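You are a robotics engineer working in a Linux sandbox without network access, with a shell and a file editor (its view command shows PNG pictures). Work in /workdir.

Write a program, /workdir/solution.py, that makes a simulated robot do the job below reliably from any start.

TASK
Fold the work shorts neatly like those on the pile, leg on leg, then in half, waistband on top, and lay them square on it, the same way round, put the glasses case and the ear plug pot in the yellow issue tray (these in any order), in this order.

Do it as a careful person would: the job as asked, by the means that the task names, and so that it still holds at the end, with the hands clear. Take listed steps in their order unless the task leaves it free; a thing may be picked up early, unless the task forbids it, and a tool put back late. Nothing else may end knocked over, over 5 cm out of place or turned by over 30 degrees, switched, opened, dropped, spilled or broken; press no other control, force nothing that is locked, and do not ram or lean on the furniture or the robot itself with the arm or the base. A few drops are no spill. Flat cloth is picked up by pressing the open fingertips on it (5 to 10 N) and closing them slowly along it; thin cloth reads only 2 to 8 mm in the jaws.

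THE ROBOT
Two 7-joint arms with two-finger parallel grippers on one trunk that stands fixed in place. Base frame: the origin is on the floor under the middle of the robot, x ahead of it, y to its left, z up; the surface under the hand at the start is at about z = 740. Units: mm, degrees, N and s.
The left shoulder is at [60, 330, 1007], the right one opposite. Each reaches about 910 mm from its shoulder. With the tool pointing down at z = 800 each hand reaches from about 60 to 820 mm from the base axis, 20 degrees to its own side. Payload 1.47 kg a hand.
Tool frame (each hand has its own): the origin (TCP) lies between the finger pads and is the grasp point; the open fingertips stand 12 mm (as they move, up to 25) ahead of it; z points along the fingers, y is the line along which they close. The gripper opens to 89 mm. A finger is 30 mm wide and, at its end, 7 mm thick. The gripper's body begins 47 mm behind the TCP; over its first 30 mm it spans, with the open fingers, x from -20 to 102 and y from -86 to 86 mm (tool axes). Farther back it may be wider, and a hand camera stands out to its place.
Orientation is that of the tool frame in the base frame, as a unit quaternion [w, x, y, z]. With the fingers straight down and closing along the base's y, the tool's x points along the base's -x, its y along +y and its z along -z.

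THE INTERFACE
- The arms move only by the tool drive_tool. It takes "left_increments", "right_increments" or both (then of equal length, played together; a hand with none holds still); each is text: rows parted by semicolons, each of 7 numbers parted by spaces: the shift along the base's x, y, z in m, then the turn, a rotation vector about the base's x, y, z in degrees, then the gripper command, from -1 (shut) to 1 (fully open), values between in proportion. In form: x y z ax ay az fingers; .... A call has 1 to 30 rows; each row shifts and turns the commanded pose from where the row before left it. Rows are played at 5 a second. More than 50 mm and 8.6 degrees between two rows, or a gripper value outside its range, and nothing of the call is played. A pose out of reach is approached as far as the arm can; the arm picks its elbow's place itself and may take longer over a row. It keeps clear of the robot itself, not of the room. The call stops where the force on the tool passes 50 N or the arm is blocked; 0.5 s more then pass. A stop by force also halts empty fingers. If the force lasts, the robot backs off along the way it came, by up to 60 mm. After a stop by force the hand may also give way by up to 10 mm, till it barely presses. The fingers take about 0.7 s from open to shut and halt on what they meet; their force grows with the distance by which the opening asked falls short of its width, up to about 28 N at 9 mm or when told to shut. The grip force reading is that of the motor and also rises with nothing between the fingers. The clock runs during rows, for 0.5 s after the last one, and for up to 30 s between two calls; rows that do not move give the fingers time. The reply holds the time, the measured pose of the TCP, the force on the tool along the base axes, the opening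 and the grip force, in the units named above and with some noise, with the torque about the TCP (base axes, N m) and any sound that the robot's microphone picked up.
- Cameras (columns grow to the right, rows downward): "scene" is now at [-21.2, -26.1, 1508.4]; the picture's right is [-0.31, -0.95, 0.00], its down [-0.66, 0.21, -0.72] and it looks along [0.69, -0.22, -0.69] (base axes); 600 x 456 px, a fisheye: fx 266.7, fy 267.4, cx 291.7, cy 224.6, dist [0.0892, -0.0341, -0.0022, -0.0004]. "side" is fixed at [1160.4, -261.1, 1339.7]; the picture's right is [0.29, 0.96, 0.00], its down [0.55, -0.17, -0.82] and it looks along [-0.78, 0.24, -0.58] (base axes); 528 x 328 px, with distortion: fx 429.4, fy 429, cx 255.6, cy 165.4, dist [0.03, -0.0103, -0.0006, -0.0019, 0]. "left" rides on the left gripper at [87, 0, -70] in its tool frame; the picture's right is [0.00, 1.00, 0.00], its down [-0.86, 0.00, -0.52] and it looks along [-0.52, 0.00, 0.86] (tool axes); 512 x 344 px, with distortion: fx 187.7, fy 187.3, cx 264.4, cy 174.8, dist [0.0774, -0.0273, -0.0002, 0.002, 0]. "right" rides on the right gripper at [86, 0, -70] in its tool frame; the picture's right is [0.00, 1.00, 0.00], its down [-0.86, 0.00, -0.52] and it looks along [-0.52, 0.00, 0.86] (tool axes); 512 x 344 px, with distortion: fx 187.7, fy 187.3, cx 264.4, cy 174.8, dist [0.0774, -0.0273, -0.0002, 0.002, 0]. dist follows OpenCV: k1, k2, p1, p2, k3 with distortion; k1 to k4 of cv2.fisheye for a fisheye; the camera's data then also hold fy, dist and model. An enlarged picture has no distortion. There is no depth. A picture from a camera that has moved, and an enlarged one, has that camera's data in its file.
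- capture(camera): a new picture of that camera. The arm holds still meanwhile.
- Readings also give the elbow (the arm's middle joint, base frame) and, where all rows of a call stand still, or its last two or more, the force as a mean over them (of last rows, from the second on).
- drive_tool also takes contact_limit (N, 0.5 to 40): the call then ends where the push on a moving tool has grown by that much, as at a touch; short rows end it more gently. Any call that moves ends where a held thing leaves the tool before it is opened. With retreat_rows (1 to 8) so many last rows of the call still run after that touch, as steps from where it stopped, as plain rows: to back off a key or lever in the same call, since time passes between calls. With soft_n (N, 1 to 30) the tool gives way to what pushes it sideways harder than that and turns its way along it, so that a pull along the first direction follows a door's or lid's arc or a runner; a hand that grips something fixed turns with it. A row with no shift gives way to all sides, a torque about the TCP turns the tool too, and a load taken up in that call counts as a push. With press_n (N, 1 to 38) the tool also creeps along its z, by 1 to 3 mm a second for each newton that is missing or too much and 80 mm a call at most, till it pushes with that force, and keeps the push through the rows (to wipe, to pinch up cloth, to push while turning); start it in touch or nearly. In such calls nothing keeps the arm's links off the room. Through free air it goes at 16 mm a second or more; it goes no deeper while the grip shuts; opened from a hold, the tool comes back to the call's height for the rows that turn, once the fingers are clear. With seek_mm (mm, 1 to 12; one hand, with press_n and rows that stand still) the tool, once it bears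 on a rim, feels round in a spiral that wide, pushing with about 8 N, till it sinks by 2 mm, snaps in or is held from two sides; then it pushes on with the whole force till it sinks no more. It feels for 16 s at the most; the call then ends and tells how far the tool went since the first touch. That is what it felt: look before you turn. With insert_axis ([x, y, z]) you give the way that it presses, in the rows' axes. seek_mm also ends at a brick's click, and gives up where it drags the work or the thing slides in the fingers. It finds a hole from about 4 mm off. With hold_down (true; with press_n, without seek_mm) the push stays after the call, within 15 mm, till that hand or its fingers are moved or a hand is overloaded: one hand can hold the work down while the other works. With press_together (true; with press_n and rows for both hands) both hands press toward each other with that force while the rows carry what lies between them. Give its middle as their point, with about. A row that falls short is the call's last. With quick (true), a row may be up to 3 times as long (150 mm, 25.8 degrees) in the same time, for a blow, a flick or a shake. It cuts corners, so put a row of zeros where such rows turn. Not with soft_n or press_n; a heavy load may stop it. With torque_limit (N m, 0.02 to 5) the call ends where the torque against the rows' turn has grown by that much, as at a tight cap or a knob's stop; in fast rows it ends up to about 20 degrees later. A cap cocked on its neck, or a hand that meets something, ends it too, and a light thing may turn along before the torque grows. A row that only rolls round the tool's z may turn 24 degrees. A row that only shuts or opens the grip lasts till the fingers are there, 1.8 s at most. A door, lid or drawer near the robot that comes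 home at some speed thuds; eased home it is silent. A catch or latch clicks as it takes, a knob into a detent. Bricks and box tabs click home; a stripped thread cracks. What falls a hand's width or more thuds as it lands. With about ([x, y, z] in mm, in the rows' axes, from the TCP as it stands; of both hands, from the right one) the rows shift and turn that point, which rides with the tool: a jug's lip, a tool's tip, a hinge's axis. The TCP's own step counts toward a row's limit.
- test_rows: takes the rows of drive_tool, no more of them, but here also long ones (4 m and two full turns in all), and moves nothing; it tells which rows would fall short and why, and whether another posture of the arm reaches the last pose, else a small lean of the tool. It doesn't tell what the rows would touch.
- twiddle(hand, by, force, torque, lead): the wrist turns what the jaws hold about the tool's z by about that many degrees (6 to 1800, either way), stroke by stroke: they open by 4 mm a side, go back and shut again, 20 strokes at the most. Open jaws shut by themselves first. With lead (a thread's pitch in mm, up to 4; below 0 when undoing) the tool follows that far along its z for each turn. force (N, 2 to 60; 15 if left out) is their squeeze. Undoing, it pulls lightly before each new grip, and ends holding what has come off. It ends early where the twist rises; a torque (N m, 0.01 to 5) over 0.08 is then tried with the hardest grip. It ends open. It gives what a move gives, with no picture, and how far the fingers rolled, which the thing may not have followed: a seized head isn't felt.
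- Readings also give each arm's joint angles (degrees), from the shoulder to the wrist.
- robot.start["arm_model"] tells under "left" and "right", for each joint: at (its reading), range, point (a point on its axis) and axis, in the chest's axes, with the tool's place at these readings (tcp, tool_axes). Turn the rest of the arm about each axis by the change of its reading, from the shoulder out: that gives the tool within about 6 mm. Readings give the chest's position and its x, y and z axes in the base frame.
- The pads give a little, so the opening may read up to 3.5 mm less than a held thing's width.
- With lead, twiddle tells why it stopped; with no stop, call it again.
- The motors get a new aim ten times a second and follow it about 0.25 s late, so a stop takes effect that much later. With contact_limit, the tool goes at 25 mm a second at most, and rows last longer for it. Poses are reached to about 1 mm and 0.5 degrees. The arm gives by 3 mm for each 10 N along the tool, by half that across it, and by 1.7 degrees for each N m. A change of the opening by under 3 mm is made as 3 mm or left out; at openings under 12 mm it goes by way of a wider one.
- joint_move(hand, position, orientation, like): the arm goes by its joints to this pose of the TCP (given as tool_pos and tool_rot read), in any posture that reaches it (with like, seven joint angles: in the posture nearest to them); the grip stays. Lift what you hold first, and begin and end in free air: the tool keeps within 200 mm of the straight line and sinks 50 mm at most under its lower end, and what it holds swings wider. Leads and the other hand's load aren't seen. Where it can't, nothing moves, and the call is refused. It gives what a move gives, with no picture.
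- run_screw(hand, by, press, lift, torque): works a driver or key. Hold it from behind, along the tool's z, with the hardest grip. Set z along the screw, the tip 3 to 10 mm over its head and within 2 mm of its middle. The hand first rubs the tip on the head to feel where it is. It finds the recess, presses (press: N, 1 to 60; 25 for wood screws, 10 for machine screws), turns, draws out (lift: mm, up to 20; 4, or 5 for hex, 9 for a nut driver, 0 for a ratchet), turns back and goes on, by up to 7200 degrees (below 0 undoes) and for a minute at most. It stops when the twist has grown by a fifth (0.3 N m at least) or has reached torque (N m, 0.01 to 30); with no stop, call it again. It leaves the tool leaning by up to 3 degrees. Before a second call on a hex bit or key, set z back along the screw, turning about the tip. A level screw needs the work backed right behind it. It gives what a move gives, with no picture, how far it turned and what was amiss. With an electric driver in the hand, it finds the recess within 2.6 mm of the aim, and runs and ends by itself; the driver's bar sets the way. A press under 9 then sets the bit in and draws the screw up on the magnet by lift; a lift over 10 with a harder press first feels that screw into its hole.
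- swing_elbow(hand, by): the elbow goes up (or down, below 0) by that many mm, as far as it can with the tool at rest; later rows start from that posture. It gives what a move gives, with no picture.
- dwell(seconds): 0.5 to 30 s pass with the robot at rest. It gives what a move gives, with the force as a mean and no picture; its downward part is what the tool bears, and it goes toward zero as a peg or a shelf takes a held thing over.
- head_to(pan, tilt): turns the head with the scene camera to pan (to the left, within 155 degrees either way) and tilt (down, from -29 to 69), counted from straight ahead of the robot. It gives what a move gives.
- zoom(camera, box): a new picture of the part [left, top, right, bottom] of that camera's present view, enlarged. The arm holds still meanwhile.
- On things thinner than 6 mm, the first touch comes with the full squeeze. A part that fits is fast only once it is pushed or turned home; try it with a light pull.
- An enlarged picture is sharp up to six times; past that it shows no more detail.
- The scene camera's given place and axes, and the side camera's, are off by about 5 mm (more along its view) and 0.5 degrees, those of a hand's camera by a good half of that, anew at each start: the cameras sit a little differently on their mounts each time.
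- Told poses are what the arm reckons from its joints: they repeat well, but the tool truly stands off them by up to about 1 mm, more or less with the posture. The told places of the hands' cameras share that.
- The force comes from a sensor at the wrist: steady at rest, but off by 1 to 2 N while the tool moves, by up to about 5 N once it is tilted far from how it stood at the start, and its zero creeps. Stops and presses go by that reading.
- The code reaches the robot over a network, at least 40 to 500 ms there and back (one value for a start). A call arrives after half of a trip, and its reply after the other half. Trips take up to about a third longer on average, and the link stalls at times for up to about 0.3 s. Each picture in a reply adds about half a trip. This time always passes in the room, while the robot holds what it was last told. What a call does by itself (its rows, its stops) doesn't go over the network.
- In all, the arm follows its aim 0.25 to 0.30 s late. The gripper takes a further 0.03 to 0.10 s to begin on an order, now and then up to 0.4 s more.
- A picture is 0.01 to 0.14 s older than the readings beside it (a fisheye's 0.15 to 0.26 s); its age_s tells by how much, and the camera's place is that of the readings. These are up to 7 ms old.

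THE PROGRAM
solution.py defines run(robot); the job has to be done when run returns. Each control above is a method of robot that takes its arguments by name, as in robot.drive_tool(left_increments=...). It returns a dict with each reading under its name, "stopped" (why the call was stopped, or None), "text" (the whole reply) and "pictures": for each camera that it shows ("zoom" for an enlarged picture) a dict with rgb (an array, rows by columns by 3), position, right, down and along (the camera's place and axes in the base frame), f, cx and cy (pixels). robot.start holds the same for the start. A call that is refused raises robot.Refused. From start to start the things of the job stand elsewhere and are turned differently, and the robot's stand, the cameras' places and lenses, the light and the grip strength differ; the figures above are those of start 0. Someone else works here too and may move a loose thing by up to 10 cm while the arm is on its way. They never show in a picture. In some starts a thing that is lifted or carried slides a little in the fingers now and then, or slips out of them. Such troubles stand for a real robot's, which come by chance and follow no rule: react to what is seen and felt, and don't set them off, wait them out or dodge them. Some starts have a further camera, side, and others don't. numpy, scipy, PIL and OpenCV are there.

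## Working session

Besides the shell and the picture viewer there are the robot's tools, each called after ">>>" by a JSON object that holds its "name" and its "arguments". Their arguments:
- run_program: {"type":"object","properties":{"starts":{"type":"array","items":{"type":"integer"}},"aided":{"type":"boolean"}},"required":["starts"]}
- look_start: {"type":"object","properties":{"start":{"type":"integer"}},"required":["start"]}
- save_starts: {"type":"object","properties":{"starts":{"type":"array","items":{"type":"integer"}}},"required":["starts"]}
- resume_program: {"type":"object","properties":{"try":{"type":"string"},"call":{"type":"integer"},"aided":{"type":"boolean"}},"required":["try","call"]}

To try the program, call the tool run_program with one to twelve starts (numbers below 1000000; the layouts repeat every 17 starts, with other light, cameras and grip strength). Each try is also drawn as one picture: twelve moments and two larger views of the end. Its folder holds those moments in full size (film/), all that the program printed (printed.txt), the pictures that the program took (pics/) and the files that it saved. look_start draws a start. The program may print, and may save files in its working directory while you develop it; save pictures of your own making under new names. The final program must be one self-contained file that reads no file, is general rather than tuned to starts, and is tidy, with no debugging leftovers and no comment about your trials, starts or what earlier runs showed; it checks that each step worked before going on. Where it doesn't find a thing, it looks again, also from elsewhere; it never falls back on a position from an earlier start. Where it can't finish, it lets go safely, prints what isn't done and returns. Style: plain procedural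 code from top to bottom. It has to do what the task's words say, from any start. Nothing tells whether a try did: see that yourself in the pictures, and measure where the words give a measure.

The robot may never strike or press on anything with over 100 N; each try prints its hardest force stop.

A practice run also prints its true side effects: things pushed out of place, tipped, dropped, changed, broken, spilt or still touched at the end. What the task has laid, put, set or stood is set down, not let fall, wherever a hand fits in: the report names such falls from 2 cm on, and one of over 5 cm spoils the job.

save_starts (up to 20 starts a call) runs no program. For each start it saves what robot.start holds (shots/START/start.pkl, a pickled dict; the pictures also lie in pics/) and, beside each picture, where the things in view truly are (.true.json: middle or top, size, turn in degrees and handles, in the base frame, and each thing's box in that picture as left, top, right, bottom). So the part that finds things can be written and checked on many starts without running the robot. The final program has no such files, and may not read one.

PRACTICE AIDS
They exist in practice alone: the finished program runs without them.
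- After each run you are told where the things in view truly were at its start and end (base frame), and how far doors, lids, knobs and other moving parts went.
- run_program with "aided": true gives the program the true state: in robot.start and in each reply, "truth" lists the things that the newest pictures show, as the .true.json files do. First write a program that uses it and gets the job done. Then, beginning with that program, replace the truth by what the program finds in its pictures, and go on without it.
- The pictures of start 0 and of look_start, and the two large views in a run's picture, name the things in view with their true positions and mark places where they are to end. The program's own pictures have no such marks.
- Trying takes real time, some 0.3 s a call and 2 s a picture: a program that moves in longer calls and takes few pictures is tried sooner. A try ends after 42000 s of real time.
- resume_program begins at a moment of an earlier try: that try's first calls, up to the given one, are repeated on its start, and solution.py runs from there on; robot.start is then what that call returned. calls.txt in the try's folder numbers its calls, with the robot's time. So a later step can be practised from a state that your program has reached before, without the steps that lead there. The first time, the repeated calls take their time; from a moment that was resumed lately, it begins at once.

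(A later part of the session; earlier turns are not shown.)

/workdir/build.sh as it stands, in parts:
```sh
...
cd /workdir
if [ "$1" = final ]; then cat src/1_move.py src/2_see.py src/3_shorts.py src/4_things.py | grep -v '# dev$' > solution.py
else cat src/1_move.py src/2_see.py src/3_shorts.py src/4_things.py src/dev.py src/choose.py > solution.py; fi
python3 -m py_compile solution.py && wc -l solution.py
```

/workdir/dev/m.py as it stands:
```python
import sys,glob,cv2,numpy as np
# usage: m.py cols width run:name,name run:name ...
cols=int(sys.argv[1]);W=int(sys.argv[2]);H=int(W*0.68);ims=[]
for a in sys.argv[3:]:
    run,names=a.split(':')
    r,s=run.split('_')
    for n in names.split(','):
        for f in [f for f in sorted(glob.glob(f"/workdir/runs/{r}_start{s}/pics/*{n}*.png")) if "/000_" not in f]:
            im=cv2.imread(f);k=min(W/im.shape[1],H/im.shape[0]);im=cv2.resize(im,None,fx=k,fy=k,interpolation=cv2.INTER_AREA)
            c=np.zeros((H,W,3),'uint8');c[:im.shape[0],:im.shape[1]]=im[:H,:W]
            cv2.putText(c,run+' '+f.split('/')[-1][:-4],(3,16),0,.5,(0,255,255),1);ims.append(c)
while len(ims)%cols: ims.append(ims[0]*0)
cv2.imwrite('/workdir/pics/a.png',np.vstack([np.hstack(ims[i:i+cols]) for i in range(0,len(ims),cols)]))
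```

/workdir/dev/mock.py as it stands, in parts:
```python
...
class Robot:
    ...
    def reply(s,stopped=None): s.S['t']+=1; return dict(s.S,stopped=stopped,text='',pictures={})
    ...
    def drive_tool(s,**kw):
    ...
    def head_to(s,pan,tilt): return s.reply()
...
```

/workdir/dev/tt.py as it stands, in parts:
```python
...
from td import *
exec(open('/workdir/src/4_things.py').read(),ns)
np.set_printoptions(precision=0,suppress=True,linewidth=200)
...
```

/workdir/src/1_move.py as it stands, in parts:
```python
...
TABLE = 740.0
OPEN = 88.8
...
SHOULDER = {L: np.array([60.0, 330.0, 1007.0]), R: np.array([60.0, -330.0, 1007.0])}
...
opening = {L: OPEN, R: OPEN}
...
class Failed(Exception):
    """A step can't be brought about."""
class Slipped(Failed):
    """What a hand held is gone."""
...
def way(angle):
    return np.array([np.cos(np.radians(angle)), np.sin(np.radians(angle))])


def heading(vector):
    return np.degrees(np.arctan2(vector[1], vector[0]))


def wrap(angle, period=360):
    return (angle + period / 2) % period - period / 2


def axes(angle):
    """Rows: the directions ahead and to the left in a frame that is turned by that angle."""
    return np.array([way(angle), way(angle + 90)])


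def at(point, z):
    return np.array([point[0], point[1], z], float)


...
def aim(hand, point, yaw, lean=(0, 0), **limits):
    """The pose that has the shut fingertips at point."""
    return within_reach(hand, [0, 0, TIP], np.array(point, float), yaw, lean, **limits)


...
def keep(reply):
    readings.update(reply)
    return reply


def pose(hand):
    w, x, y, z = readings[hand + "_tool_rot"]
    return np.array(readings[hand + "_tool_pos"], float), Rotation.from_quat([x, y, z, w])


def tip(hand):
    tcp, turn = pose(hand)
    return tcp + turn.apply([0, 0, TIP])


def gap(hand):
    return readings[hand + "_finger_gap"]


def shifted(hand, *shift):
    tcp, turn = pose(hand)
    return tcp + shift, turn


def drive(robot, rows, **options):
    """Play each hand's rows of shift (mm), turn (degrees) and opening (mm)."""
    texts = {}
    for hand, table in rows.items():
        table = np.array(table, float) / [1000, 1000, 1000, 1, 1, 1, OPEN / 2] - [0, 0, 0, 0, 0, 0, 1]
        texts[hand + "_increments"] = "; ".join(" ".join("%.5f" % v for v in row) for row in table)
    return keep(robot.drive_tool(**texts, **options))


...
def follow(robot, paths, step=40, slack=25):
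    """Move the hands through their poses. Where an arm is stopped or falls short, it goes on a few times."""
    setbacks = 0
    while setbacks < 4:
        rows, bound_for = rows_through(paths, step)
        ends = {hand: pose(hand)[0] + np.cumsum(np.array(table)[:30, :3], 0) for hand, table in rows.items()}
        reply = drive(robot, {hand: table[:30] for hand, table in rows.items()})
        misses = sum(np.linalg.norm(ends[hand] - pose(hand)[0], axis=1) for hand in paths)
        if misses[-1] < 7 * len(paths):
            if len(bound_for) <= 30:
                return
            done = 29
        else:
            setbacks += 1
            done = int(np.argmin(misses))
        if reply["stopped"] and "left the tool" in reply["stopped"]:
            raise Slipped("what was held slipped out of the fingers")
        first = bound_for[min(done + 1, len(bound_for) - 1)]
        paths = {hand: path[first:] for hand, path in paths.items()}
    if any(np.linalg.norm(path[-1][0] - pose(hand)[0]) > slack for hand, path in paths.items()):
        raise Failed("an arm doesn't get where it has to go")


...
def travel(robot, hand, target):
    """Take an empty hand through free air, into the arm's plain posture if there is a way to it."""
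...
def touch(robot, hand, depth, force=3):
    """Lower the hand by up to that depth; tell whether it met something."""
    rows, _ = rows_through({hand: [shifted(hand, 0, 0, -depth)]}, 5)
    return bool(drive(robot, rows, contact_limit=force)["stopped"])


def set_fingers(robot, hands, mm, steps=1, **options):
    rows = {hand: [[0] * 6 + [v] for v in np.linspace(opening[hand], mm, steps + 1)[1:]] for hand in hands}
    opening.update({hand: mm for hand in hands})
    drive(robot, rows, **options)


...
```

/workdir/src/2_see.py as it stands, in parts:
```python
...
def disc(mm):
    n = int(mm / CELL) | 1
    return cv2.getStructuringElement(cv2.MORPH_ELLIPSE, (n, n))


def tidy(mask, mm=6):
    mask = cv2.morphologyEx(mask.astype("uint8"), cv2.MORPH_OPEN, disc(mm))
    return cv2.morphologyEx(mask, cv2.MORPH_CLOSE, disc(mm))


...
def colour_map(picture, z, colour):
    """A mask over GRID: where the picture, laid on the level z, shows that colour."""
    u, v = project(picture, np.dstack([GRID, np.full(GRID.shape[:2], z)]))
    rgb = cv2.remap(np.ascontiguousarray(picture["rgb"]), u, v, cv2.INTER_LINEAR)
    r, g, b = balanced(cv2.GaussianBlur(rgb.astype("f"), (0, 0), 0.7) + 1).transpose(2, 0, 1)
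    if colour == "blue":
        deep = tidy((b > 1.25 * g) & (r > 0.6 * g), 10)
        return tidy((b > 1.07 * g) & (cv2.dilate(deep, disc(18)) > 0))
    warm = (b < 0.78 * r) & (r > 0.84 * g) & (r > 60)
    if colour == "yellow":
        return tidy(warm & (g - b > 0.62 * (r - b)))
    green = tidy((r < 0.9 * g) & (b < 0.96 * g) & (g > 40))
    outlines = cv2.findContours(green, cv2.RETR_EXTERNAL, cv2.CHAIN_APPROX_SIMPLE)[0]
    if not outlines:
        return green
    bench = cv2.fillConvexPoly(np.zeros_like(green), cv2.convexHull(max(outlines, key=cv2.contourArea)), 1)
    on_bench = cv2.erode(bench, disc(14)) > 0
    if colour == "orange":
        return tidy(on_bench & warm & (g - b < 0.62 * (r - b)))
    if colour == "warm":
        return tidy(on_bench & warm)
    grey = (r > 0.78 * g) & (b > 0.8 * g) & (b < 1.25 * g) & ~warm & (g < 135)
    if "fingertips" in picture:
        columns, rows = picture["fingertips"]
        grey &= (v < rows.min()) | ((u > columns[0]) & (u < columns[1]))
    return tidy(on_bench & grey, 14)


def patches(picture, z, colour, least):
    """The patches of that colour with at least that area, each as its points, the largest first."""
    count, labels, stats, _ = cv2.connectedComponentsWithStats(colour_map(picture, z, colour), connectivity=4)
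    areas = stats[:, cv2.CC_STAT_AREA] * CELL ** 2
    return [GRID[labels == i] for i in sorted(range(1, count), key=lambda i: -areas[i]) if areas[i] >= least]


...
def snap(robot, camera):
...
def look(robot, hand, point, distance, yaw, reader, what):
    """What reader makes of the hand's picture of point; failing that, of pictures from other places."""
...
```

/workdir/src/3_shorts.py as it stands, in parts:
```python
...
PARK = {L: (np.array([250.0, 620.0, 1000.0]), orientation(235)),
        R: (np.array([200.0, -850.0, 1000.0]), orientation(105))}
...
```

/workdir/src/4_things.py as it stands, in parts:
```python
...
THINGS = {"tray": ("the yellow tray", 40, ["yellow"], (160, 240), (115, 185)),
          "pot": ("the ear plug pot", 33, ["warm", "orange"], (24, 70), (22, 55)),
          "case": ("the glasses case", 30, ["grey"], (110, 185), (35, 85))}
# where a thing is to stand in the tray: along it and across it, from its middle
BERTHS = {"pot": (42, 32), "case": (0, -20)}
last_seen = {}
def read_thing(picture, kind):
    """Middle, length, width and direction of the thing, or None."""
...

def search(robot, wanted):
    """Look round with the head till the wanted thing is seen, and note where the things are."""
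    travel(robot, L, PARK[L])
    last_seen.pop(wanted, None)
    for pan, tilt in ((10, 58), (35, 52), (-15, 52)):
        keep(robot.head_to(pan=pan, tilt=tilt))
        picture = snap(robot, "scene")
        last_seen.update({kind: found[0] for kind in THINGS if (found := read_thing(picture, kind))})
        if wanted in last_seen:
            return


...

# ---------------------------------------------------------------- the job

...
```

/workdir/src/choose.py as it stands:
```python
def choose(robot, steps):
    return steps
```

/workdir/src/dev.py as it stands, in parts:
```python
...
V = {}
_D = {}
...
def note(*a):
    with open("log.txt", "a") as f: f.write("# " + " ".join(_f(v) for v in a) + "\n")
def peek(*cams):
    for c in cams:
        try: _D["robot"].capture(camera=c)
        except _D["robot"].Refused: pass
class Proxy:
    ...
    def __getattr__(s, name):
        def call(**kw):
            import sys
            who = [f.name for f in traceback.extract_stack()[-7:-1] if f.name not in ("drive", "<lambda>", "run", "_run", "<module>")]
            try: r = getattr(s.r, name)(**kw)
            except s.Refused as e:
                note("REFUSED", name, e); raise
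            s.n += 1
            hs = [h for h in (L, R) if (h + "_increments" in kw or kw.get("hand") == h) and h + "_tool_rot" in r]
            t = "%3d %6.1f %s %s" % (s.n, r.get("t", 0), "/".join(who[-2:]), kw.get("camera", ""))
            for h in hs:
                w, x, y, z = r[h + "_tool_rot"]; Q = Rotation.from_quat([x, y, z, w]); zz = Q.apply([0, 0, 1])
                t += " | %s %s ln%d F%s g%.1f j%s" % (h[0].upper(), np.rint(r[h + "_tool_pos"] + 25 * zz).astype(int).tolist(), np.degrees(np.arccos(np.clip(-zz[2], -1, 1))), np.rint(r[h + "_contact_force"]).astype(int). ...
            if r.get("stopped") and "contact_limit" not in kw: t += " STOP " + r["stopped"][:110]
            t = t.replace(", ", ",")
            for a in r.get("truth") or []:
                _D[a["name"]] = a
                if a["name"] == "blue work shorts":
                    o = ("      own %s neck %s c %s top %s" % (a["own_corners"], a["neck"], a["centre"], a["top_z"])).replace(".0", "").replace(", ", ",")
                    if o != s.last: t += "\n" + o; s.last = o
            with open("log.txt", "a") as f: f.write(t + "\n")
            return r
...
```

>>> {"name": "run_program", "arguments": {"starts": [23,28,20,26,33,48,35,36,38,42,47,46], "aided": true}}

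```text
start 23: the program ran to its end; ended at 271 s after 116 calls; force stops 0; side effects: none; picture: runs/018_start23/film.png
truly, at the start (base frame, mm): blue work shorts middle [488.0, -355.0, 743.0], its own corners (two of the hem, then the upper outer ends) [[250.0, -38.0, 747.0], [250.0, -672.0, 746.0], [729.0, -553.0, 747.0], [729.0, -161.0, 751.0]], the middle of its top edge [730.0, -355.0, 742.0], 100% lying open; glasses case middle [314.0, 134.0, 756.0], turned -126.0 degrees; yellow issue tray top [540.0, 65.0, 744.0], turned 0.0 degrees; ear plug pot middle [331.0, 26.0, 756.0], turned -150.0 degrees; issue tray middle [540.0, 65.0, 760.0], turned 0.0 degrees
truly, at the end (base frame, mm): blue work shorts middle [497.0, -851.0, 781.0], its own corners (two of the hem, then the upper outer ends) [[550.0, -1032.0, 775.0], [537.0, -1024.0, 774.0], [642.0, -929.0, 788.0], [645.0, -917.0, 775.0]], the middle of its top edge [665.0, -736.0, 790.0], 32% lying open; glasses case middle [539.0, 43.0, 760.0], turned -90.0 degrees; yellow issue tray top [540.0, 64.0, 744.0], turned 0.0 degrees; ear plug pot middle [582.0, 94.0, 760.0], turned -171.0 degrees; issue tray middle [540.0, 64.0, 760.0], turned 0.0 degrees; folded work shorts middle [504.0, -871.0, 764.0], turned -96.0 degrees; folded work shorts middle [485.0, -876.0, 748.0], turned -98.0 degrees
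Done: the shorts lie folded on the pile, and the pot and the case are in the tray.

start 28: the program ran to its end; ended at 250 s after 130 calls; force stops 0; side effects: glasses case was let fall 5 cm into its place; picture: runs/018_start28/film.png
truly, at the start (base frame, mm): blue work shorts middle [538.0, -355.0, 743.0], its own corners (two of the hem, then the upper outer ends) [[300.0, -38.0, 747.0], [300.0, -672.0, 746.0], [779.0, -553.0, 747.0], [779.0, -161.0, 751.0]], the middle of its top edge [780.0, -355.0, 742.0], 100% lying open; glasses case middle [420.0, 77.0, 756.0], turned 160.0 degrees; yellow issue tray top [590.0, 65.0, 744.0], turned 0.0 degrees; ear plug pot middle [311.0, 57.0, 756.0], turned 149.0 degrees; issue tray middle [590.0, 65.0, 760.0], turned 0.0 degrees
truly, at the end (base frame, mm): blue work shorts middle [518.0, -840.0, 781.0], its own corners (two of the hem, then the upper outer ends) [[603.0, -1007.0, 780.0], [594.0, -1003.0, 773.0], [675.0, -879.0, 791.0], [678.0, -871.0, 777.0]], the middle of its top edge [655.0, -686.0, 785.0], 31% lying open; glasses case middle [592.0, 45.0, 760.0], turned 98.0 degrees; yellow issue tray top [590.0, 65.0, 744.0], turned 0.0 degrees; ear plug pot middle [630.0, 97.0, 760.0], turned 103.0 degrees; issue tray middle [590.0, 65.0, 760.0], turned 0.0 degrees; folded work shorts middle [533.0, -859.0, 764.0], turned -85.0 degrees; folded work shorts middle [516.0, -871.0, 748.0], turned -88.0 degrees
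Done: the shorts lie folded on the pile, and the pot and the case are in the tray.

start 20: the program ran to its end; ended at 233 s after 125 calls; force stops 0; side effects: none; picture: runs/018_start20/film.png
truly, at the start (base frame, mm): blue work shorts middle [538.0, -305.0, 743.0], its own corners (two of the hem, then the upper outer ends) [[300.0, 12.0, 747.0], [300.0, -622.0, 746.0], [779.0, -503.0, 747.0], [779.0, -111.0, 751.0]], the middle of its top edge [780.0, -305.0, 742.0], 100% lying open; glasses case middle [352.0, 166.0, 756.0], turned -5.0 degrees; yellow issue tray top [590.0, 115.0, 744.0], turned 0.0 degrees; ear plug pot middle [426.0, 120.0, 756.0], turned -66.0 degrees; issue tray middle [590.0, 115.0, 760.0], turned 0.0 degrees
truly, at the end (base frame, mm): blue work shorts middle [537.0, -785.0, 781.0], its own corners (two of the hem, then the upper outer ends) [[613.0, -956.0, 780.0], [608.0, -952.0, 773.0], [694.0, -837.0, 790.0], [695.0, -822.0, 776.0]], the middle of its top edge [685.0, -642.0, 787.0], 32% lying open; glasses case middle [593.0, 96.0, 760.0], turned -90.0 degrees; yellow issue tray top [590.0, 115.0, 744.0], turned 0.0 degrees; ear plug pot middle [632.0, 149.0, 760.0], turned -126.0 degrees; issue tray middle [590.0, 115.0, 760.0], turned 0.0 degrees; folded work shorts middle [554.0, -798.0, 764.0], turned -88.0 degrees; folded work shorts middle [535.0, -813.0, 748.0], turned -91.0 degrees
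Done: the shorts lie folded on the pile, and the pot and the case are in the tray.

start 26: the program ran to its end; ended at 258 s after 129 calls; force stops 0; side effects: none; picture: runs/018_start26/film.png
truly, at the start (base frame, mm): blue work shorts middle [488.0, -255.0, 743.0], its own corners (two of the hem, then the upper outer ends) [[250.0, 62.0, 747.0], [250.0, -572.0, 746.0], [729.0, -453.0, 747.0], [729.0, -61.0, 751.0]], the middle of its top edge [730.0, -255.0, 742.0], 100% lying open; glasses case middle [309.0, 217.0, 756.0], turned 142.0 degrees; yellow issue tray top [540.0, 165.0, 744.0], turned 0.0 degrees; ear plug pot middle [335.0, 98.0, 756.0], turned 153.0 degrees; issue tray middle [540.0, 165.0, 760.0], turned 0.0 degrees
truly, at the end (base frame, mm): blue work shorts middle [442.0, -752.0, 781.0], its own corners (two of the hem, then the upper outer ends) [[507.0, -933.0, 772.0], [494.0, -929.0, 774.0], [592.0, -817.0, 789.0], [595.0, -804.0, 776.0]], the middle of its top edge [598.0, -623.0, 792.0], 32% lying open; glasses case middle [541.0, 146.0, 760.0], turned 90.0 degrees; yellow issue tray top [540.0, 165.0, 744.0], turned 0.0 degrees; ear plug pot middle [584.0, 203.0, 760.0], turned 102.0 degrees; issue tray middle [540.0, 165.0, 760.0], turned 0.0 degrees; folded work shorts middle [457.0, -777.0, 764.0], turned -93.0 degrees; folded work shorts middle [437.0, -786.0, 748.0], turned -95.0 degrees
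Done: the shorts lie folded on the pile, and the pot and the case are in the tray.

start 33: the program ran to its end; ended at 234 s after 133 calls; force stops 0; side effects: none; picture: runs/018_start33/film.png
truly, at the start (base frame, mm): blue work shorts middle [538.0, -205.0, 743.0], its own corners (two of the hem, then the upper outer ends) [[300.0, 112.0, 747.0], [300.0, -522.0, 746.0], [779.0, -403.0, 747.0], [779.0, -11.0, 751.0]], the middle of its top edge [780.0, -205.0, 742.0], 100% lying open; glasses case middle [448.0, 216.0, 756.0], turned 0.0 degrees; yellow issue tray top [590.0, 215.0, 744.0], turned 0.0 degrees; ear plug pot middle [352.0, 221.0, 756.0], turned -66.0 degrees; issue tray middle [590.0, 215.0, 760.0], turned 0.0 degrees
truly, at the end (base frame, mm): blue work shorts middle [457.0, -719.0, 781.0], its own corners (two of the hem, then the upper outer ends) [[537.0, -881.0, 781.0], [515.0, -883.0, 774.0], [608.0, -789.0, 786.0], [614.0, -769.0, 775.0]], the middle of its top edge [617.0, -599.0, 798.0], 32% lying open; glasses case middle [592.0, 194.0, 760.0], turned -90.0 degrees; yellow issue tray top [590.0, 215.0, 744.0], turned 0.0 degrees; ear plug pot middle [634.0, 248.0, 760.0], turned -135.0 degrees; issue tray middle [590.0, 215.0, 760.0], turned 0.0 degrees; folded work shorts middle [469.0, -743.0, 764.0], turned -90.0 degrees; folded work shorts middle [450.0, -755.0, 748.0], turned -93.0 degrees
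Done: the shorts lie folded on the pile, and the pot and the case are in the tray.

start 48: the program ran to its end; ended at 225 s after 115 calls; force stops 0; side effects: none; picture: runs/018_start48/film.png
truly, at the start (base frame, mm): blue work shorts middle [488.0, -355.0, 743.0], its own corners (two of the hem, then the upper outer ends) [[250.0, -38.0, 747.0], [250.0, -672.0, 746.0], [729.0, -553.0, 747.0], [729.0, -161.0, 751.0]], the middle of its top edge [730.0, -355.0, 742.0], 100% lying open; glasses case middle [377.0, 141.0, 756.0], turned 179.0 degrees; yellow issue tray top [540.0, 65.0, 744.0], turned 0.0 degrees; ear plug pot middle [286.0, 70.0, 756.0], turned 35.0 degrees; issue tray middle [540.0, 65.0, 760.0], turned 0.0 degrees
truly, at the end (base frame, mm): blue work shorts middle [463.0, -828.0, 781.0], its own corners (two of the hem, then the upper outer ends) [[522.0, -1010.0, 779.0], [509.0, -1003.0, 773.0], [611.0, -900.0, 789.0], [614.0, -887.0, 777.0]], the middle of its top edge [625.0, -705.0, 788.0], 31% lying open; glasses case middle [540.0, 44.0, 760.0], turned 89.0 degrees; yellow issue tray top [540.0, 65.0, 744.0], turned 0.0 degrees; ear plug pot middle [584.0, 98.0, 760.0], turned -7.0 degrees; issue tray middle [540.0, 65.0, 760.0], turned 0.0 degrees; folded work shorts middle [478.0, -853.0, 764.0], turned -95.0 degrees; folded work shorts middle [459.0, -858.0, 748.0], turned -98.0 degrees
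Done: the shorts lie folded on the pile, and the pot and the case are in the tray.

start 35: the program ran to its end; ended at 253 s after 147 calls; force stops 0; side effects: none; picture: runs/018_start35/film.png
truly, at the start (base frame, mm): blue work shorts middle [488.0, -155.0, 743.0], its own corners (two of the hem, then the upper outer ends) [[250.0, 162.0, 747.0], [250.0, -472.0, 746.0], [729.0, -353.0, 747.0], [729.0, 39.0, 751.0]], the middle of its top edge [730.0, -155.0, 742.0], 100% lying open; glasses case middle [344.0, 396.0, 756.0], turned 7.0 degrees; yellow issue tray top [540.0, 265.0, 744.0], turned 0.0 degrees; ear plug pot middle [352.0, 194.0, 756.0], turned 43.0 degrees; issue tray middle [540.0, 265.0, 760.0], turned 0.0 degrees
truly, at the end (base frame, mm): blue work shorts middle [441.0, -632.0, 781.0], its own corners (two of the hem, then the upper outer ends) [[526.0, -802.0, 779.0], [515.0, -801.0, 773.0], [599.0, -679.0, 789.0], [600.0, -666.0, 776.0]], the middle of its top edge [583.0, -486.0, 792.0], 32% lying open; glasses case middle [540.0, 247.0, 760.0], turned 90.0 degrees; yellow issue tray top [540.0, 265.0, 744.0], turned 0.0 degrees; ear plug pot middle [583.0, 297.0, 760.0], turned -43.0 degrees; issue tray middle [540.0, 265.0, 760.0], turned 0.0 degrees; folded work shorts middle [460.0, -652.0, 764.0], turned -86.0 degrees; folded work shorts middle [443.0, -664.0, 748.0], turned -88.0 degrees
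Done: the shorts lie folded on the pile, and the pot and the case are in the tray.

start 36: the program ran to its end; ended at 213 s after 116 calls; force stops 0; side effects: none; picture: runs/018_start36/film.png
truly, at the start (base frame, mm): blue work shorts middle [588.0, -205.0, 743.0], its own corners (two of the hem, then the upper outer ends) [[350.0, 112.0, 747.0], [350.0, -522.0, 746.0], [829.0, -403.0, 747.0], [829.0, -11.0, 751.0]], the middle of its top edge [830.0, -205.0, 742.0], 100% lying open; glasses case middle [447.0, 172.0, 756.0], turned 64.0 degrees; yellow issue tray top [640.0, 215.0, 744.0], turned 0.0 degrees; ear plug pot middle [429.0, 270.0, 756.0], turned 2.0 degrees; issue tray middle [640.0, 215.0, 760.0], turned 0.0 degrees
truly, at the end (base frame, mm): blue work shorts middle [504.0, -701.0, 781.0], its own corners (two of the hem, then the upper outer ends) [[573.0, -879.0, 782.0], [560.0, -873.0, 774.0], [656.0, -762.0, 790.0], [658.0, -750.0, 777.0]], the middle of its top edge [660.0, -567.0, 789.0], 31% lying open; glasses case middle [639.0, 197.0, 760.0], turned 90.0 degrees; yellow issue tray top [640.0, 215.0, 744.0], turned 0.0 degrees; ear plug pot middle [682.0, 246.0, 760.0], turned 71.0 degrees; issue tray middle [640.0, 215.0, 760.0], turned 0.0 degrees; folded work shorts middle [520.0, -724.0, 764.0], turned -92.0 degrees; folded work shorts middle [500.0, -734.0, 748.0], turned -95.0 degrees
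Done: the shorts lie folded on the pile, and the pot and the case are in the tray.

start 38: the program ran to its end; ended at 227 s after 118 calls; force stops 0; side effects: none; picture: runs/018_start38/film.png
truly, at the start (base frame, mm): blue work shorts middle [638.0, -255.0, 743.0], its own corners (two of the hem, then the upper outer ends) [[400.0, 62.0, 747.0], [400.0, -572.0, 746.0], [879.0, -453.0, 747.0], [879.0, -61.0, 751.0]], the middle of its top edge [880.0, -255.0, 742.0], 100% lying open; glasses case middle [528.0, 270.0, 756.0], turned 175.0 degrees; yellow issue tray top [690.0, 165.0, 744.0], turned 0.0 degrees; ear plug pot middle [526.0, 147.0, 756.0], turned -111.0 degrees; issue tray middle [690.0, 165.0, 760.0], turned 0.0 degrees
truly, at the end (base frame, mm): blue work shorts middle [580.0, -729.0, 781.0], its own corners (two of the hem, then the upper outer ends) [[648.0, -911.0, 775.0], [629.0, -915.0, 773.0], [730.0, -789.0, 789.0], [732.0, -776.0, 777.0]], the middle of its top edge [734.0, -597.0, 794.0], 32% lying open; glasses case middle [689.0, 145.0, 760.0], turned 90.0 degrees; yellow issue tray top [690.0, 165.0, 744.0], turned 0.0 degrees; ear plug pot middle [733.0, 198.0, 760.0], turned -148.0 degrees; issue tray middle [690.0, 165.0, 760.0], turned 0.0 degrees
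Done: the shorts lie folded on the pile, and the pot and the case are in the tray.

start 42: the program ran to its end; ended at 228 s after 126 calls; force stops 0; side effects: none; picture: runs/018_start42/film.png
truly, at the start (base frame, mm): blue work shorts middle [538.0, -205.0, 743.0], its own corners (two of the hem, then the upper outer ends) [[300.0, 112.0, 747.0], [300.0, -522.0, 746.0], [779.0, -403.0, 747.0], [779.0, -11.0, 751.0]], the middle of its top edge [780.0, -205.0, 742.0], 100% lying open; glasses case middle [366.0, 337.0, 756.0], turned -1.0 degrees; yellow issue tray top [590.0, 215.0, 744.0], turned 0.0 degrees; ear plug pot middle [409.0, 211.0, 756.0], turned 97.0 degrees; issue tray middle [590.0, 215.0, 760.0], turned 0.0 degrees
truly, at the end (base frame, mm): blue work shorts middle [489.0, -699.0, 781.0], its own corners (two of the hem, then the upper outer ends) [[580.0, -863.0, 775.0], [574.0, -853.0, 773.0], [650.0, -734.0, 791.0], [651.0, -724.0, 777.0]], the middle of its top edge [623.0, -541.0, 786.0], 31% lying open; glasses case middle [589.0, 194.0, 760.0], turned -90.0 degrees; yellow issue tray top [590.0, 215.0, 744.0], turned 0.0 degrees; ear plug pot middle [633.0, 249.0, 760.0], turned 20.0 degrees; issue tray middle [590.0, 215.0, 760.0], turned 0.0 degrees; folded work shorts middle [511.0, -715.0, 764.0], turned -82.0 degrees; folded work shorts middle [496.0, -725.0, 748.0], turned -85.0 degrees
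Done: the shorts lie folded on the pile, and the pot and the case are in the tray.

start 47: the program ran to its end; ended at 219 s after 115 calls; force stops 0; side effects: none; picture: runs/018_start47/film.png
truly, at the start (base frame, mm): blue work shorts middle [588.0, -305.0, 743.0], its own corners (two of the hem, then the upper outer ends) [[350.0, 12.0, 747.0], [350.0, -622.0, 746.0], [829.0, -503.0, 747.0], [829.0, -111.0, 751.0]], the middle of its top edge [830.0, -305.0, 742.0], 100% lying open; glasses case middle [398.0, 236.0, 756.0], turned 175.0 degrees; yellow issue tray top [640.0, 115.0, 744.0], turned 0.0 degrees; ear plug pot middle [351.0, 86.0, 756.0], turned 24.0 degrees; issue tray middle [640.0, 115.0, 760.0], turned 0.0 degrees
truly, at the end (base frame, mm): blue work shorts middle [555.0, -800.0, 781.0], its own corners (two of the hem, then the upper outer ends) [[647.0, -962.0, 780.0], [633.0, -970.0, 774.0], [717.0, -847.0, 785.0], [713.0, -822.0, 776.0]], the middle of its top edge [691.0, -658.0, 791.0], 32% lying open; glasses case middle [638.0, 96.0, 760.0], turned 90.0 degrees; yellow issue tray top [640.0, 115.0, 744.0], turned 0.0 degrees; ear plug pot middle [682.0, 148.0, 760.0], turned -27.0 degrees; issue tray middle [640.0, 115.0, 760.0], turned 0.0 degrees; folded work shorts middle [577.0, -823.0, 764.0], turned -85.0 degrees; folded work shorts middle [560.0, -835.0, 748.0], turned -88.0 degrees
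Done: the shorts lie folded on the pile, and the pot and the case are in the tray.

start 46: the program ran to its end; ended at 242 s after 117 calls; force stops 0; side effects: none; picture: runs/018_start46/film.png
truly, at the start (base frame, mm): blue work shorts middle [638.0, -355.0, 743.0], its own corners (two of the hem, then the upper outer ends) [[400.0, -38.0, 747.0], [400.0, -672.0, 746.0], [879.0, -553.0, 747.0], [879.0, -161.0, 751.0]], the middle of its top edge [880.0, -355.0, 742.0], 100% lying open; glasses case middle [476.0, 131.0, 756.0], turned -34.0 degrees; yellow issue tray top [690.0, 65.0, 744.0], turned 0.0 degrees; ear plug pot middle [389.0, 11.0, 756.0], turned 172.0 degrees; issue tray middle [690.0, 65.0, 760.0], turned 0.0 degrees
truly, at the end (base frame, mm): blue work shorts middle [598.0, -853.0, 781.0], its own corners (two of the hem, then the upper outer ends) [[641.0, -1032.0, 785.0], [622.0, -1029.0, 767.0], [738.0, -937.0, 794.0], [745.0, -932.0, 774.0]], the middle of its top edge [779.0, -751.0, 785.0], 32% lying open; glasses case middle [689.0, 46.0, 760.0], turned -90.0 degrees; yellow issue tray top [690.0, 65.0, 744.0], turned 0.0 degrees; ear plug pot middle [732.0, 99.0, 760.0], turned 125.0 degrees; issue tray middle [690.0, 65.0, 760.0], turned 0.0 degrees
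Done: the shorts lie folded on the pile, and the pot and the case are in the tray.
```

```bash
cd /workdir; cp solution.py dev/sol_018.py; cat > dev/sum.sh <<'EOF'
for d in /workdir/runs/$1_start*; do echo ${d##*start} $(grep -E '^# (piece|packet|bounds|final|covered|lopsided)' $d/log.txt | sed 's/hitch.*//; s/# //; s/piece \[[^]]*\] [^ ]* /piece /; s/packet \[[^]]*\] \([^ ]*\).*/ang \1/; s/bounds.*\(\[[^]]*\]\)$/\1/; s/lopsided \([^ ]*\).*/lop \1/; s/\(piece [^ ]* [^ ]*\).*/\1/; s/covered/cov/'); done
EOF
sh dev/sum.sh 018; grep -H STOP runs/018*/log.txt | sed 's/ j\[[^]]*\]//g; s/runs.018_start//; s/.log.txt//' | cut -c1-190; grep -v own runs/018_start28/log.txt | sed -n '/^# found case/,$p' | sed 's/ j\[[^]]*\]//g' | cut -c1-170
```

```text
20 lop -4.4 piece 471.2 287.2 cov 0.5 ang 3.5 [270.1 305.7] final [-271.3 -306.2] [6.5 3.1] [277.8 309.2]
23 lop 3.6 piece 471.7 287.3 cov 0.6 ang 4.9 [273. 308.7] final [-270.7 -299.3] [13.3 5.6] [283.9 304.9]
26 lop 3.8 piece 472.1 289.8 cov 0.5 ang 4.2 [270.1 310.9] final [-273.4 -298.1] [ 3.6 12.7] [277. 310.8]
28 lop -0.5 piece 471.9 288.4 cov 0.6 ang 4.1 [267.9 304.5] final [-270.2 -301.7] [ 6.5 11.7] [276.7 313.3]
33 lop -0.0 piece 469.9 286.9 cov 0.4 ang 4.9 [276.8 301.4] final [-273.8 -292. ] [12.1 5.8] [285.9 297.8]
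35 lop 0.5 piece 470.3 288.3 cov 0.4 ang 4.8 [270.8 307.9] final [-273.8 -300.2] [4.2 8.4] [278. 308.6]
36 lop 2.1 piece 473.6 288.4 cov 0.6 ang 4.0 [268.8 310.1] final [-273.4 -300. ] [ 3.2 11.8] [276.6 311.9]
38 lop 2.0 piece 471.5 290.9 cov 0.4 ang 4.3 [267.1 312.7] final [-276.3 -304. ] [-1.9 14.8] [274.4 318.8]
42 lop 8.1 piece 472.2 288.7 cov 0.6 ang 4.8 [270.6 302.9] final [-275.6 -302.9] [3. 6.4] [278.6 309.3]
46 lop -2.2 piece 472.4 286.3 cov 0.4 ang 4.4 [273.8 299.3] final [-275.9 -310.6] [11. -3.4] [286.9 307.1]
47 lop -10.4 piece 476.5 293.3 cov 0.5 ang 4.5 [272.8 310.3] final [-275.8 -299.9] [3.6 9.5] [279.3 309.4]
48 lop -1.1 piece 472.0 280.8 cov 0.4 ang 4.5 [267.5 306.5] final [-274.5 -299.3] [ 3.6 10.3] [278.1 309.5]
20: 19   34.8 fold_shorts/take_hem  | L [329,-305,748] ln0 F[0,0,0] g24.5 STOP stopped in row 1 (left hand): the held thing left the tool; the commanded pose is now the measured one
23: 19   42.9 fold_shorts/take_hem  | L [276,-356,749] ln3 F[0,0,0] g23.2 STOP stopped in row 1 (left hand): the held thing left the tool; the commanded pose is now the measured one
26: 19   36.6 fold_shorts/take_hem  | L [279,-257,749] ln0 F[0,0,0] g24.4 STOP stopped in row 1 (left hand): the held thing left the tool; the commanded pose is now the measured one
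28: 19   35.4 fold_shorts/take_hem  | L [328,-355,751] ln12 F[0,0,0] g24.4 STOP stopped in row 1 (left hand): the held thing left the tool; the commanded pose is now the measured one
28:121  237.2 put_in_tray/follow  | L [588,48,801] ln0 F[0,0,0] g40.0 STOP stopped in row 12 (left hand): the held thing left the tool; the commanded pose is now the measured one
33: 19   33.6 fold_shorts/take_hem  | L [328,-207,750] ln0 F[0,0,0] g23.2 STOP stopped in row 1 (left hand): the held thing left the tool; the commanded pose is now the measured one
35: 19   35.1 fold_shorts/take_hem  | L [279,-155,750] ln0 F[0,0,0] g23.6 STOP stopped in row 1 (left hand): the held thing left the tool; the commanded pose is now the measured one
35:100  194.3 put_in_tray/follow  | L [428,243,800] ln0 F[0,0,1] g28.0 STOP stopped in row 10 (left hand): the held thing left the tool; the commanded pose is now the measured one
36: 19   34.5 fold_shorts/take_hem  | L [379,-207,749] ln0 F[1,0,0] g22.4 STOP stopped in row 1 (left hand): the held thing left the tool; the commanded pose is now the measured one
38: 19   34.3 fold_shorts/take_hem  | L [431,-256,749] ln0 F[0,0,0] g23.9 STOP stopped in row 1 (left hand): the held thing left the tool; the commanded pose is now the measured one
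42: 19   34.7 fold_shorts/take_hem  | L [329,-207,749] ln0 F[0,0,0] g23.5 STOP stopped in row 1 (left hand): the held thing left the tool; the commanded pose is now the measured one
47: 19   35.3 fold_shorts/take_hem  | L [378,-306,748] ln0 F[0,0,0] g23.6 STOP stopped in row 1 (left hand): the held thing left the tool; the commanded pose is now the measured one
48: 19   36.3 fold_shorts/take_hem  | L [277,-356,749] ln3 F[0,0,0] g21.9 STOP stopped in row 1 (left hand): the held thing left the tool; the commanded pose is now the measured one
# found case ([422.   76.6] 136.0 54.7 68.6) tray ([588.  68.] 202.0 146.0 0.0)
116  228.3 pick/follow  | L [422,75,815] ln0 F[0,0,0] g88.8
117    0.0 pick/snap left
# again ([419.1  71.8] 135.4 47.6 69.1) [422.   76.6] 68.6
118  229.6 pick/follow  | L [421,77,788] ln0 F[0,0,0] g74.0
119  232.2 pick/touch  | L [422,77,743] ln0 F[0,0,0] g74.0
120  233.9 pick/set_fingers  | L [421,77,743] ln0 F[0,0,0] g48.5
121  237.2 put_in_tray/follow  | L [588,48,801] ln0 F[0,0,0] g40.0 STOP stopped in row 12 (left hand): the held thing left the tool; the commanded pose is now the measure
122    0.0 put_in_tray/peek left
123  238.2 put_in_tray/follow  | L [588,48,786] ln0 F[0,0,0] g40.0
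127  247.4 look/follow  | L [538,93,945] ln15 F[0,0,0] g88.8
128    0.0 look/snap left
129  249.3 look/follow  | L [539,75,935] ln15 F[0,0,0] g88.8
130    0.0 look/snap left
# found case ([590.1  46.2] 130.8 43.4 8.7) tray ([589.  67.] 200.0 148.0 0.0)
```

```bash
cd /workdir && grep -v own runs/018_start35/log.txt | sed -n '/^# found pot/,/^# found case/p' | sed 's/ j\[[^]]*\]//g' | grep -v snap | cut -c1-150 | head -24; ls runs/018_start35/pics | grep left.png | tail -16 | tr '\n' ' '; ls runs/018_start28/pics | grep left.png | tail -5 | tr '\n' ' '
```

```text
# found pot ([353. 194.] 40.2 40.2 45.0) tray ([540. 266.] 202.0 154.0 0.0)
 82  170.3 pick/follow  | L [353,194,815] ln0 F[0,0,1] g88.8
# again ([350.5 192.5] 41.6 40.2 -45.0) [353. 194.] 155.1
 84  171.5 pick/follow  | L [354,194,789] ln0 F[0,0,1] g62.0
 85  174.1 pick/touch  | L [353,194,743] ln0 F[0,0,0] g62.0
 86  176.3 pick/set_fingers  | L [353,194,743] ln0 F[0,0,0] g28.0
 87  177.5 pick/set_fingers  | L [353,194,743] ln0 F[0,0,0] g62.0
 88  178.7 pick/follow  | L [353,194,823] ln0 F[0,0,0] g62.0
 89  180.4 look/follow  | L [486,274,945] ln15 F[0,0,0] g88.8
 91  182.4 look/follow  | L [290,383,933] ln16 F[1,0,0] g88.8
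 93  184.3 look/follow  | L [303,217,939] ln16 F[0,0,1] g88.8
# found pot ([294. 195.] 42.0 40.0 0.0) tray ([540. 266.] 202.0 154.0 0.0)
 95  186.1 pick/follow  | L [294,195,815] ln0 F[0,0,1] g88.8
# again ([294.5 192.5] 41.6 40.2 -45.0) [294. 195.] 150.0
 97  187.3 pick/follow  | L [294,195,788] ln0 F[0,0,0] g62.0
 98  189.8 pick/touch  | L [294,195,743] ln0 F[0,0,0] g62.0
 99  192.0 pick/set_fingers  | L [294,195,743] ln0 F[0,0,1] g36.8
100  194.3 put_in_tray/follow  | L [428,243,800] ln0 F[0,0,1] g28.0 STOP stopped in row 10 (left hand): the held thing left the tool; the commanded po
101  195.3 put_in_tray/follow  | L [427,243,861] ln0 F[0,0,1] g28.0
102  197.5 look/follow  | L [486,274,944] ln15 F[0,0,1] g88.8
104  199.5 look/follow  | L [292,384,934] ln16 F[1,0,1] g88.8
106  201.4 look/follow  | L [247,222,938] ln15 F[0,0,1] g88.8
# found pot ([380.4 226.2] 42.2 41.4 26.6) tray ([540. 266.] 202.0 154.0 0.0)
108  203.6 pick/follow  | L [381,226,815] ln0 F[0,0,1] g88.8
115_left.png 117_left.png 119_left.png 128_left.png 130_left.png 132_left.png 134_left.png 140_left.png 147_left.png 149_left.png 151_left.png 153_left.png 155_left.png 161_left.png 171_left.png 176_left.png 143_left.png 145_left.png 151_left.png 157_left.png 159_left.png 
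```

```bash
cd /workdir && python3 dev/m.py 4 400 018_35:109_left,111_left,119_left,132_left,140_left,149_left 018_28:151_left,159_left; ls runs/018_start35/pics | grep left.png | tr '\n' ' '
```

```text
000_left.png 014_left.png 016_left.png 032_left.png 075_left.png 084_left.png 098_left.png 100_left.png 103_left.png 105_left.png 113_left.png 115_left.png 117_left.png 119_left.png 128_left.png 130_left.png 132_left.png 134_left.png 140_left.png 147_left.png 149_left.png 151_left.png 153_left.png 155_left.png 161_left.png 171_left.png 176_left.png 
```

View /workdir/pics/a.png

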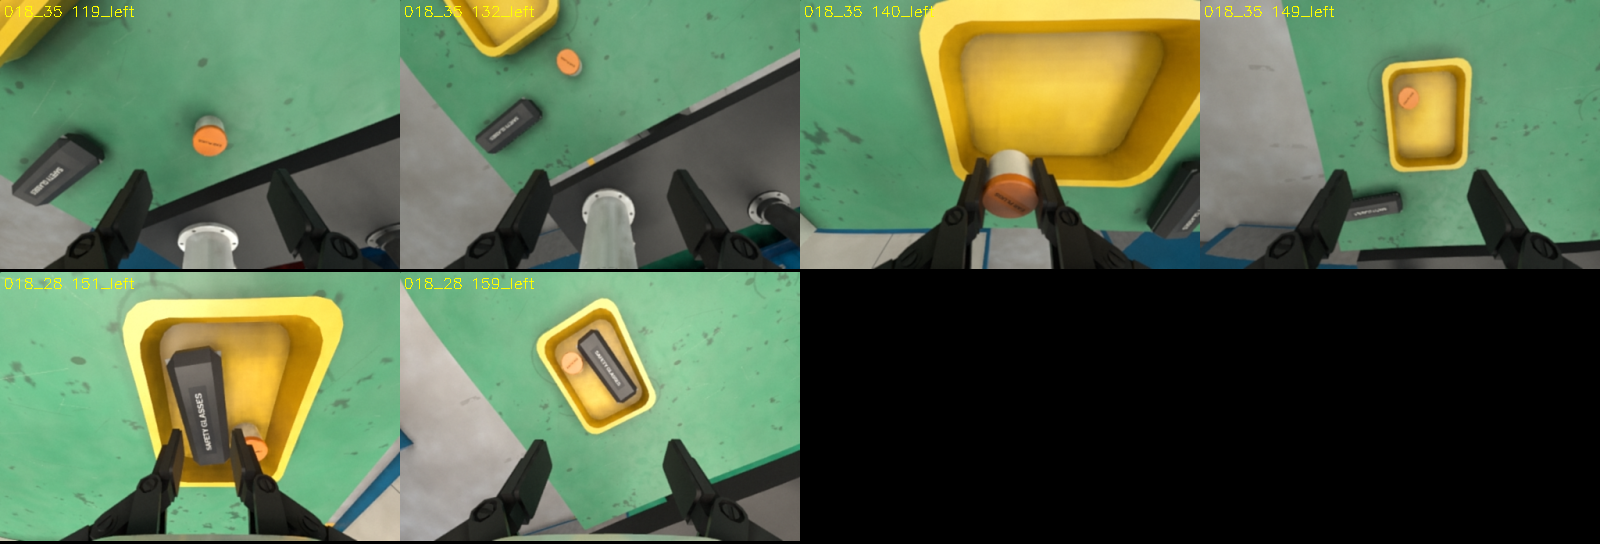

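```bash
cd /workdir && python3 - <<'EOF'
p='src/1_move.py'; s=open(p).read()
s=s.replace('''    return keep(robot.drive_tool(**texts, **options))
''','''    return keep(robot.drive_tool(**texts, **options))["stopped"] or ""


def move(robot, rows, **options):
    """As drive, for hands that are to keep what they hold."""
    stopped = drive(robot, rows, **options)
    if "left the tool" in stopped:
        raise Slipped("what was held slipped out of the fingers")
    return stopped
''')
s=s.replace('"""Play each hand\'s rows of shift (mm), turn (degrees) and opening (mm)."""','"""Play each hand\'s rows of shift (mm), turn (degrees) and opening (mm); tell what stopped them, if anything."""')
s=s.replace("        reply = drive(robot, {hand: table[:30]","        move(robot, {hand: table[:30]")
s=s.replace('''        if reply["stopped"] and "left the tool" in reply["stopped"]:
            raise Slipped("what was held slipped out of the fingers")
''','')
s=s.replace('bool(drive(robot, rows, contact_limit=force)["stopped"])','bool(move(robot, rows, contact_limit=force))')
open(p,'w').write(s)

p='src/2_see.py'; s=open(p).read()
a=s.index("    warm = (b < 0.78"); b=s.index("def patches")
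s=s[:a]+'''    warm = (b < 0.78 * r) & (r > 0.84 * g) & (r > 60)
    yellow = warm & (g - b > 0.62 * (r - b))
    if colour == "yellow":
        return tidy(yellow)
    green = tidy((r < 0.9 * g) & (b < 0.96 * g) & (g > 40))
    outlines = cv2.findContours(green, cv2.RETR_EXTERNAL, cv2.CHAIN_APPROX_SIMPLE)[0]
    if not outlines:
        return green
    bench = cv2.fillConvexPoly(np.zeros_like(green), cv2.convexHull(max(outlines, key=cv2.contourArea)), 1)
    in_sight = cv2.erode(bench, disc(14)) > 0
    grey = (r > 0.78 * g) & (b > 0.8 * g) & (b < 1.25 * g) & ~warm
    if "fingertips" in picture:
        columns, rows = picture["fingertips"]
        grey &= (v < rows.min()) | ((u > columns[0]) & (u < columns[1]))
    if colour == "dark grey":
        return tidy(in_sight & grey & (g < 135), 14)
    orange = warm & ~yellow
    return tidy(in_sight & {"warm": warm, "orange": orange, "orange and grey": orange | grey}[colour])


'''+s[b:]
open(p,'w').write(s)

p='src/4_things.py'; s=open(p).read()
s=s.replace('["warm", "orange"]','["warm", "orange", "orange and grey"]').replace('["grey"]','["dark grey"]')
a=s.index("def search"); b=s.index("# ---------------------------------------------------------------- the job")
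s=s[:a]+'''def note_things(picture, wanted):
    """Note all things that the picture shows; return the wanted one, if it is among them."""
    found = {kind: thing for kind in THINGS if (thing := read_thing(picture, kind))}
    last_seen.update(found)
    return found.get(wanted)


def from_above(robot, kind, point):
    name, height = THINGS[kind][:2]
    yaw = 180 + np.clip(heading(point - SHOULDER[L][:2]), -45, 45)
    return look(robot, L, at(point, TABLE + height), 280, yaw, lambda p: note_things(p, kind), name)


def locate(robot, kind):
    """Measure the thing with the left camera. Where it isn't near its last place, look round with the head first."""
    if kind in last_seen:
        try:
            return from_above(robot, kind, last_seen[kind][0])
        except Failed:
            pass
    travel(robot, L, PARK[L])
    for pan, tilt in ((10, 58), (35, 52), (-15, 52)):
        keep(robot.head_to(pan=pan, tilt=tilt))
        if note_things(snap(robot, "scene"), kind):
            return from_above(robot, kind, last_seen[kind][0])
    return from_above(robot, kind, SHOULDER[L][:2] + [390, -130])


def outside(points, thing):
    """How far points lie outside the thing's outline; below 0 inside it."""
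    middle, long, wide, angle = thing
    return np.max(abs((points - middle) @ axes(angle).T) - [long / 2, wide / 2], axis=-1)


def best_grip(kind, thing, tray, spread):
    """Point and yaw of the grip, across the case or any way round the pot, with most room for the fingers."""
    middle = thing[0]
    outward = 180 + heading(middle - SHOULDER[L][:2])
    yaws = [outward + wrap(thing[3] - outward, 180)] if kind == "case" else outward + np.arange(-90, 91, 10)
    others = [other for name, other in last_seen.items() if name not in (kind, "tray")]
    grips = []
    for yaw in yaws:
        for aside in (0, -5, 5):
            point = middle + aside * way(yaw + 90)
            fingers = point + [[x, side * (spread / 2 + 10)] for x in (-15, 15) for side in (-1, 1)] @ axes(yaw)
            wall = abs(outside(fingers, tray) + 7) - 7
            room = min(12, np.min([wall] + [outside(fingers, other) for other in others]))
            grips.append((room - 0.02 * abs(yaw - outward) - 0.3 * abs(aside), point, yaw))
    return max(grips, key=lambda grip: grip[0])[1:]


def pick(robot, kind, thing, tray, play):
    """Grip the thing, the fingers opened by that play; return the grip's yaw, or None if they didn't get it."""
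    width = min(thing[2], 50)
    point, yaw = best_grip(kind, thing, tray, width + play)
    opening[L] = OPEN
    follow(robot, {L: [aim(L, at(point, TABLE + 130), yaw), aim(L, at(point, TABLE + 75), yaw)]})
    again = read_thing(snap(robot, L), kind)
    note("again", again, point, yaw)  # dev
    if again is not None and np.linalg.norm(again[0] - thing[0]) > 18:
        return None
    opening[L] = width + play
    follow(robot, {L: [aim(L, at(point, TABLE + 50), yaw)] * 2})
    if not touch(robot, L, 45, 5) or tip(L)[2] < TABLE + 20:
        set_fingers(robot, [L], width - 14, 4)
        if width - 11 < gap(L) < width + 14:
            return yaw
        set_fingers(robot, [L], width + play)
    follow(robot, {L: [shifted(L, 0, 0, 80)]})
    return None


def carry(robot, point, yaw, z):
    """Take what the left hand holds to point at that height, and lower it till it stands; tell how far that was."""
    tcp, turn = pose(L)
    follow(robot, {L: [(tcp + [0, 0, z - tip(L)[2]], turn), aim(L, at(point, z), yaw)]}, 25)
    peek(L)  # dev
    touch(robot, L, 75)
    return z - tip(L)[2]


def put_in_tray(robot, kind):
    """Set the thing down in the tray. If it slips on the way, take it up again, also from within the tray."""
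    name = THINGS[kind][0]
    released = inside = False
    for play in (22, 20, 14, 22, 12, 28, 16, 20):
        tray = locate(robot, "tray")
        try:
            thing = locate(robot, kind)
        except Failed:
            if released:  # it is nowhere on the bench, and doesn't stand out against the tray
                return
            raise
        note("found", kind, thing, "tray", tray)  # dev
        inside = outside(thing[0], tray) < -20
        if inside and released:
            return
        released = False
        yaw = pick(robot, kind, thing, tray, play)
        if yaw is None:
            continue
        inside, start = False, tip(L)
        berth = tray[0] + np.array(BERTHS[kind]) @ axes(tray[3])
        z = start[2] + THINGS["tray"][1] + 12
        try:
            if carry(robot, berth, yaw + wrap(tray[3] + 90 * (kind == "pot") - yaw, 180), z) > 35:
                released = True
                last_seen[kind] = (berth, *thing[1:])
            else:
                carry(robot, start, yaw, z)
            set_fingers(robot, [L], min(gap(L) + 10, OPEN), 2)
        except Slipped:
            last_seen[kind] = (tip(L)[:2], *thing[1:])
        follow(robot, {L: [pose(L), shifted(L, 0, 0, 90)]}, 20)
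    if not (inside or released):
        raise Failed("can't get " + name + " into the tray")


'''+s[b:]
open(p,'w').write(s)
p='src/dev.py'; s=open(p).read()
s=s.replace('''                if a["name"] == "blue work shorts":''','''                if V.get("things") and a["name"] in ("ear plug pot", "glasses case", "issue tray"):
                    o = ("%s y%s t%s" % (a["centre"], a["yaw"], a["tilt"])).replace(".0", "").replace(", ", ",")
                    if o != _D.get("o" + a["name"]): t += " <%s %s>" % (a["name"].split()[-1], o); _D["o" + a["name"]] = o
                if a["name"] == "blue work shorts" and not V.get("things"):''')
open(p,'w').write(s)
open('src/choose.py','w').write('''def choose(robot, steps):
    V["things"] = 1
    return [("park", lambda: travel(robot, R, PARK[R]))] + steps[1:]
''')
EOF
./build.sh dev && python3 dev/mock.py; grep '^#' /tmp/mock/log.txt | cut -c1-200 | tail -7; python3 dev/tt.py 017_{29,17,26,33} | sed 's/bench.*//'
```

```text
901 solution.py
Done: the shorts lie folded on the pile, and the pot and the case are in the tray.
# found pot ([391.  11.] 36.0 36.0 -90.0) tray ([688.  65.] 174.0 128.0 0.0)
# again ([398.   3.] 34.0 32.0 0.0) [391.  11.] 136.1
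# found pot ([730.  97.] 36.0 34.0 -90.0) tray ([690.  65.] 174.0 128.0 0.0)
# found case ([477.1 130.6] 132.0 46.3 55.8) tray ([690.  65.] 174.0 128.0 0.0)
# again ([482.2 139.8] 124.0 43.6 56.3) [477.1 130.6] 235.8
# found case ([690.  45.] 130.0 44.0 0.0) tray ([690.  65.] 174.0 128.0 0.0)
017_29 | t s 0,0,0,0,0,0 | t l 0,0,1,0,0,0 | c s 0,0,0,0,0,0 | c l 0,0,0,0,0,0 | p s 0,0,0,0,0,0 | p l 0,0,0,0,0,0 
017_17 | t s 0,0,0,1,0,0 | t l 0,0,1,0,0,0 | c s 0,0,0,0,0,0 | c l 0,0,0,0,0,0 | p s 0,0,0,1,0,0 | p l 0,0,0,1,0,0 
017_26 | t s 0,0,0,0,0,1 | t l 0,0,2,-,0,2 | c s 0,0,0,0,0,0 | c l 0,0,-,-,0,0 | p s 0,0,0,0,0,0 | p l 0,0,-,-,1,- 
017_33 | t s 0,0,0,1,0,0 | t l 0,0,1,1,0,0 | c s 0,1,0,1,1,1 | c l 0,0,0,0,0,0 | p s 0,0,0,1,0,0 | p l 0,0,0,1,0,0 
```

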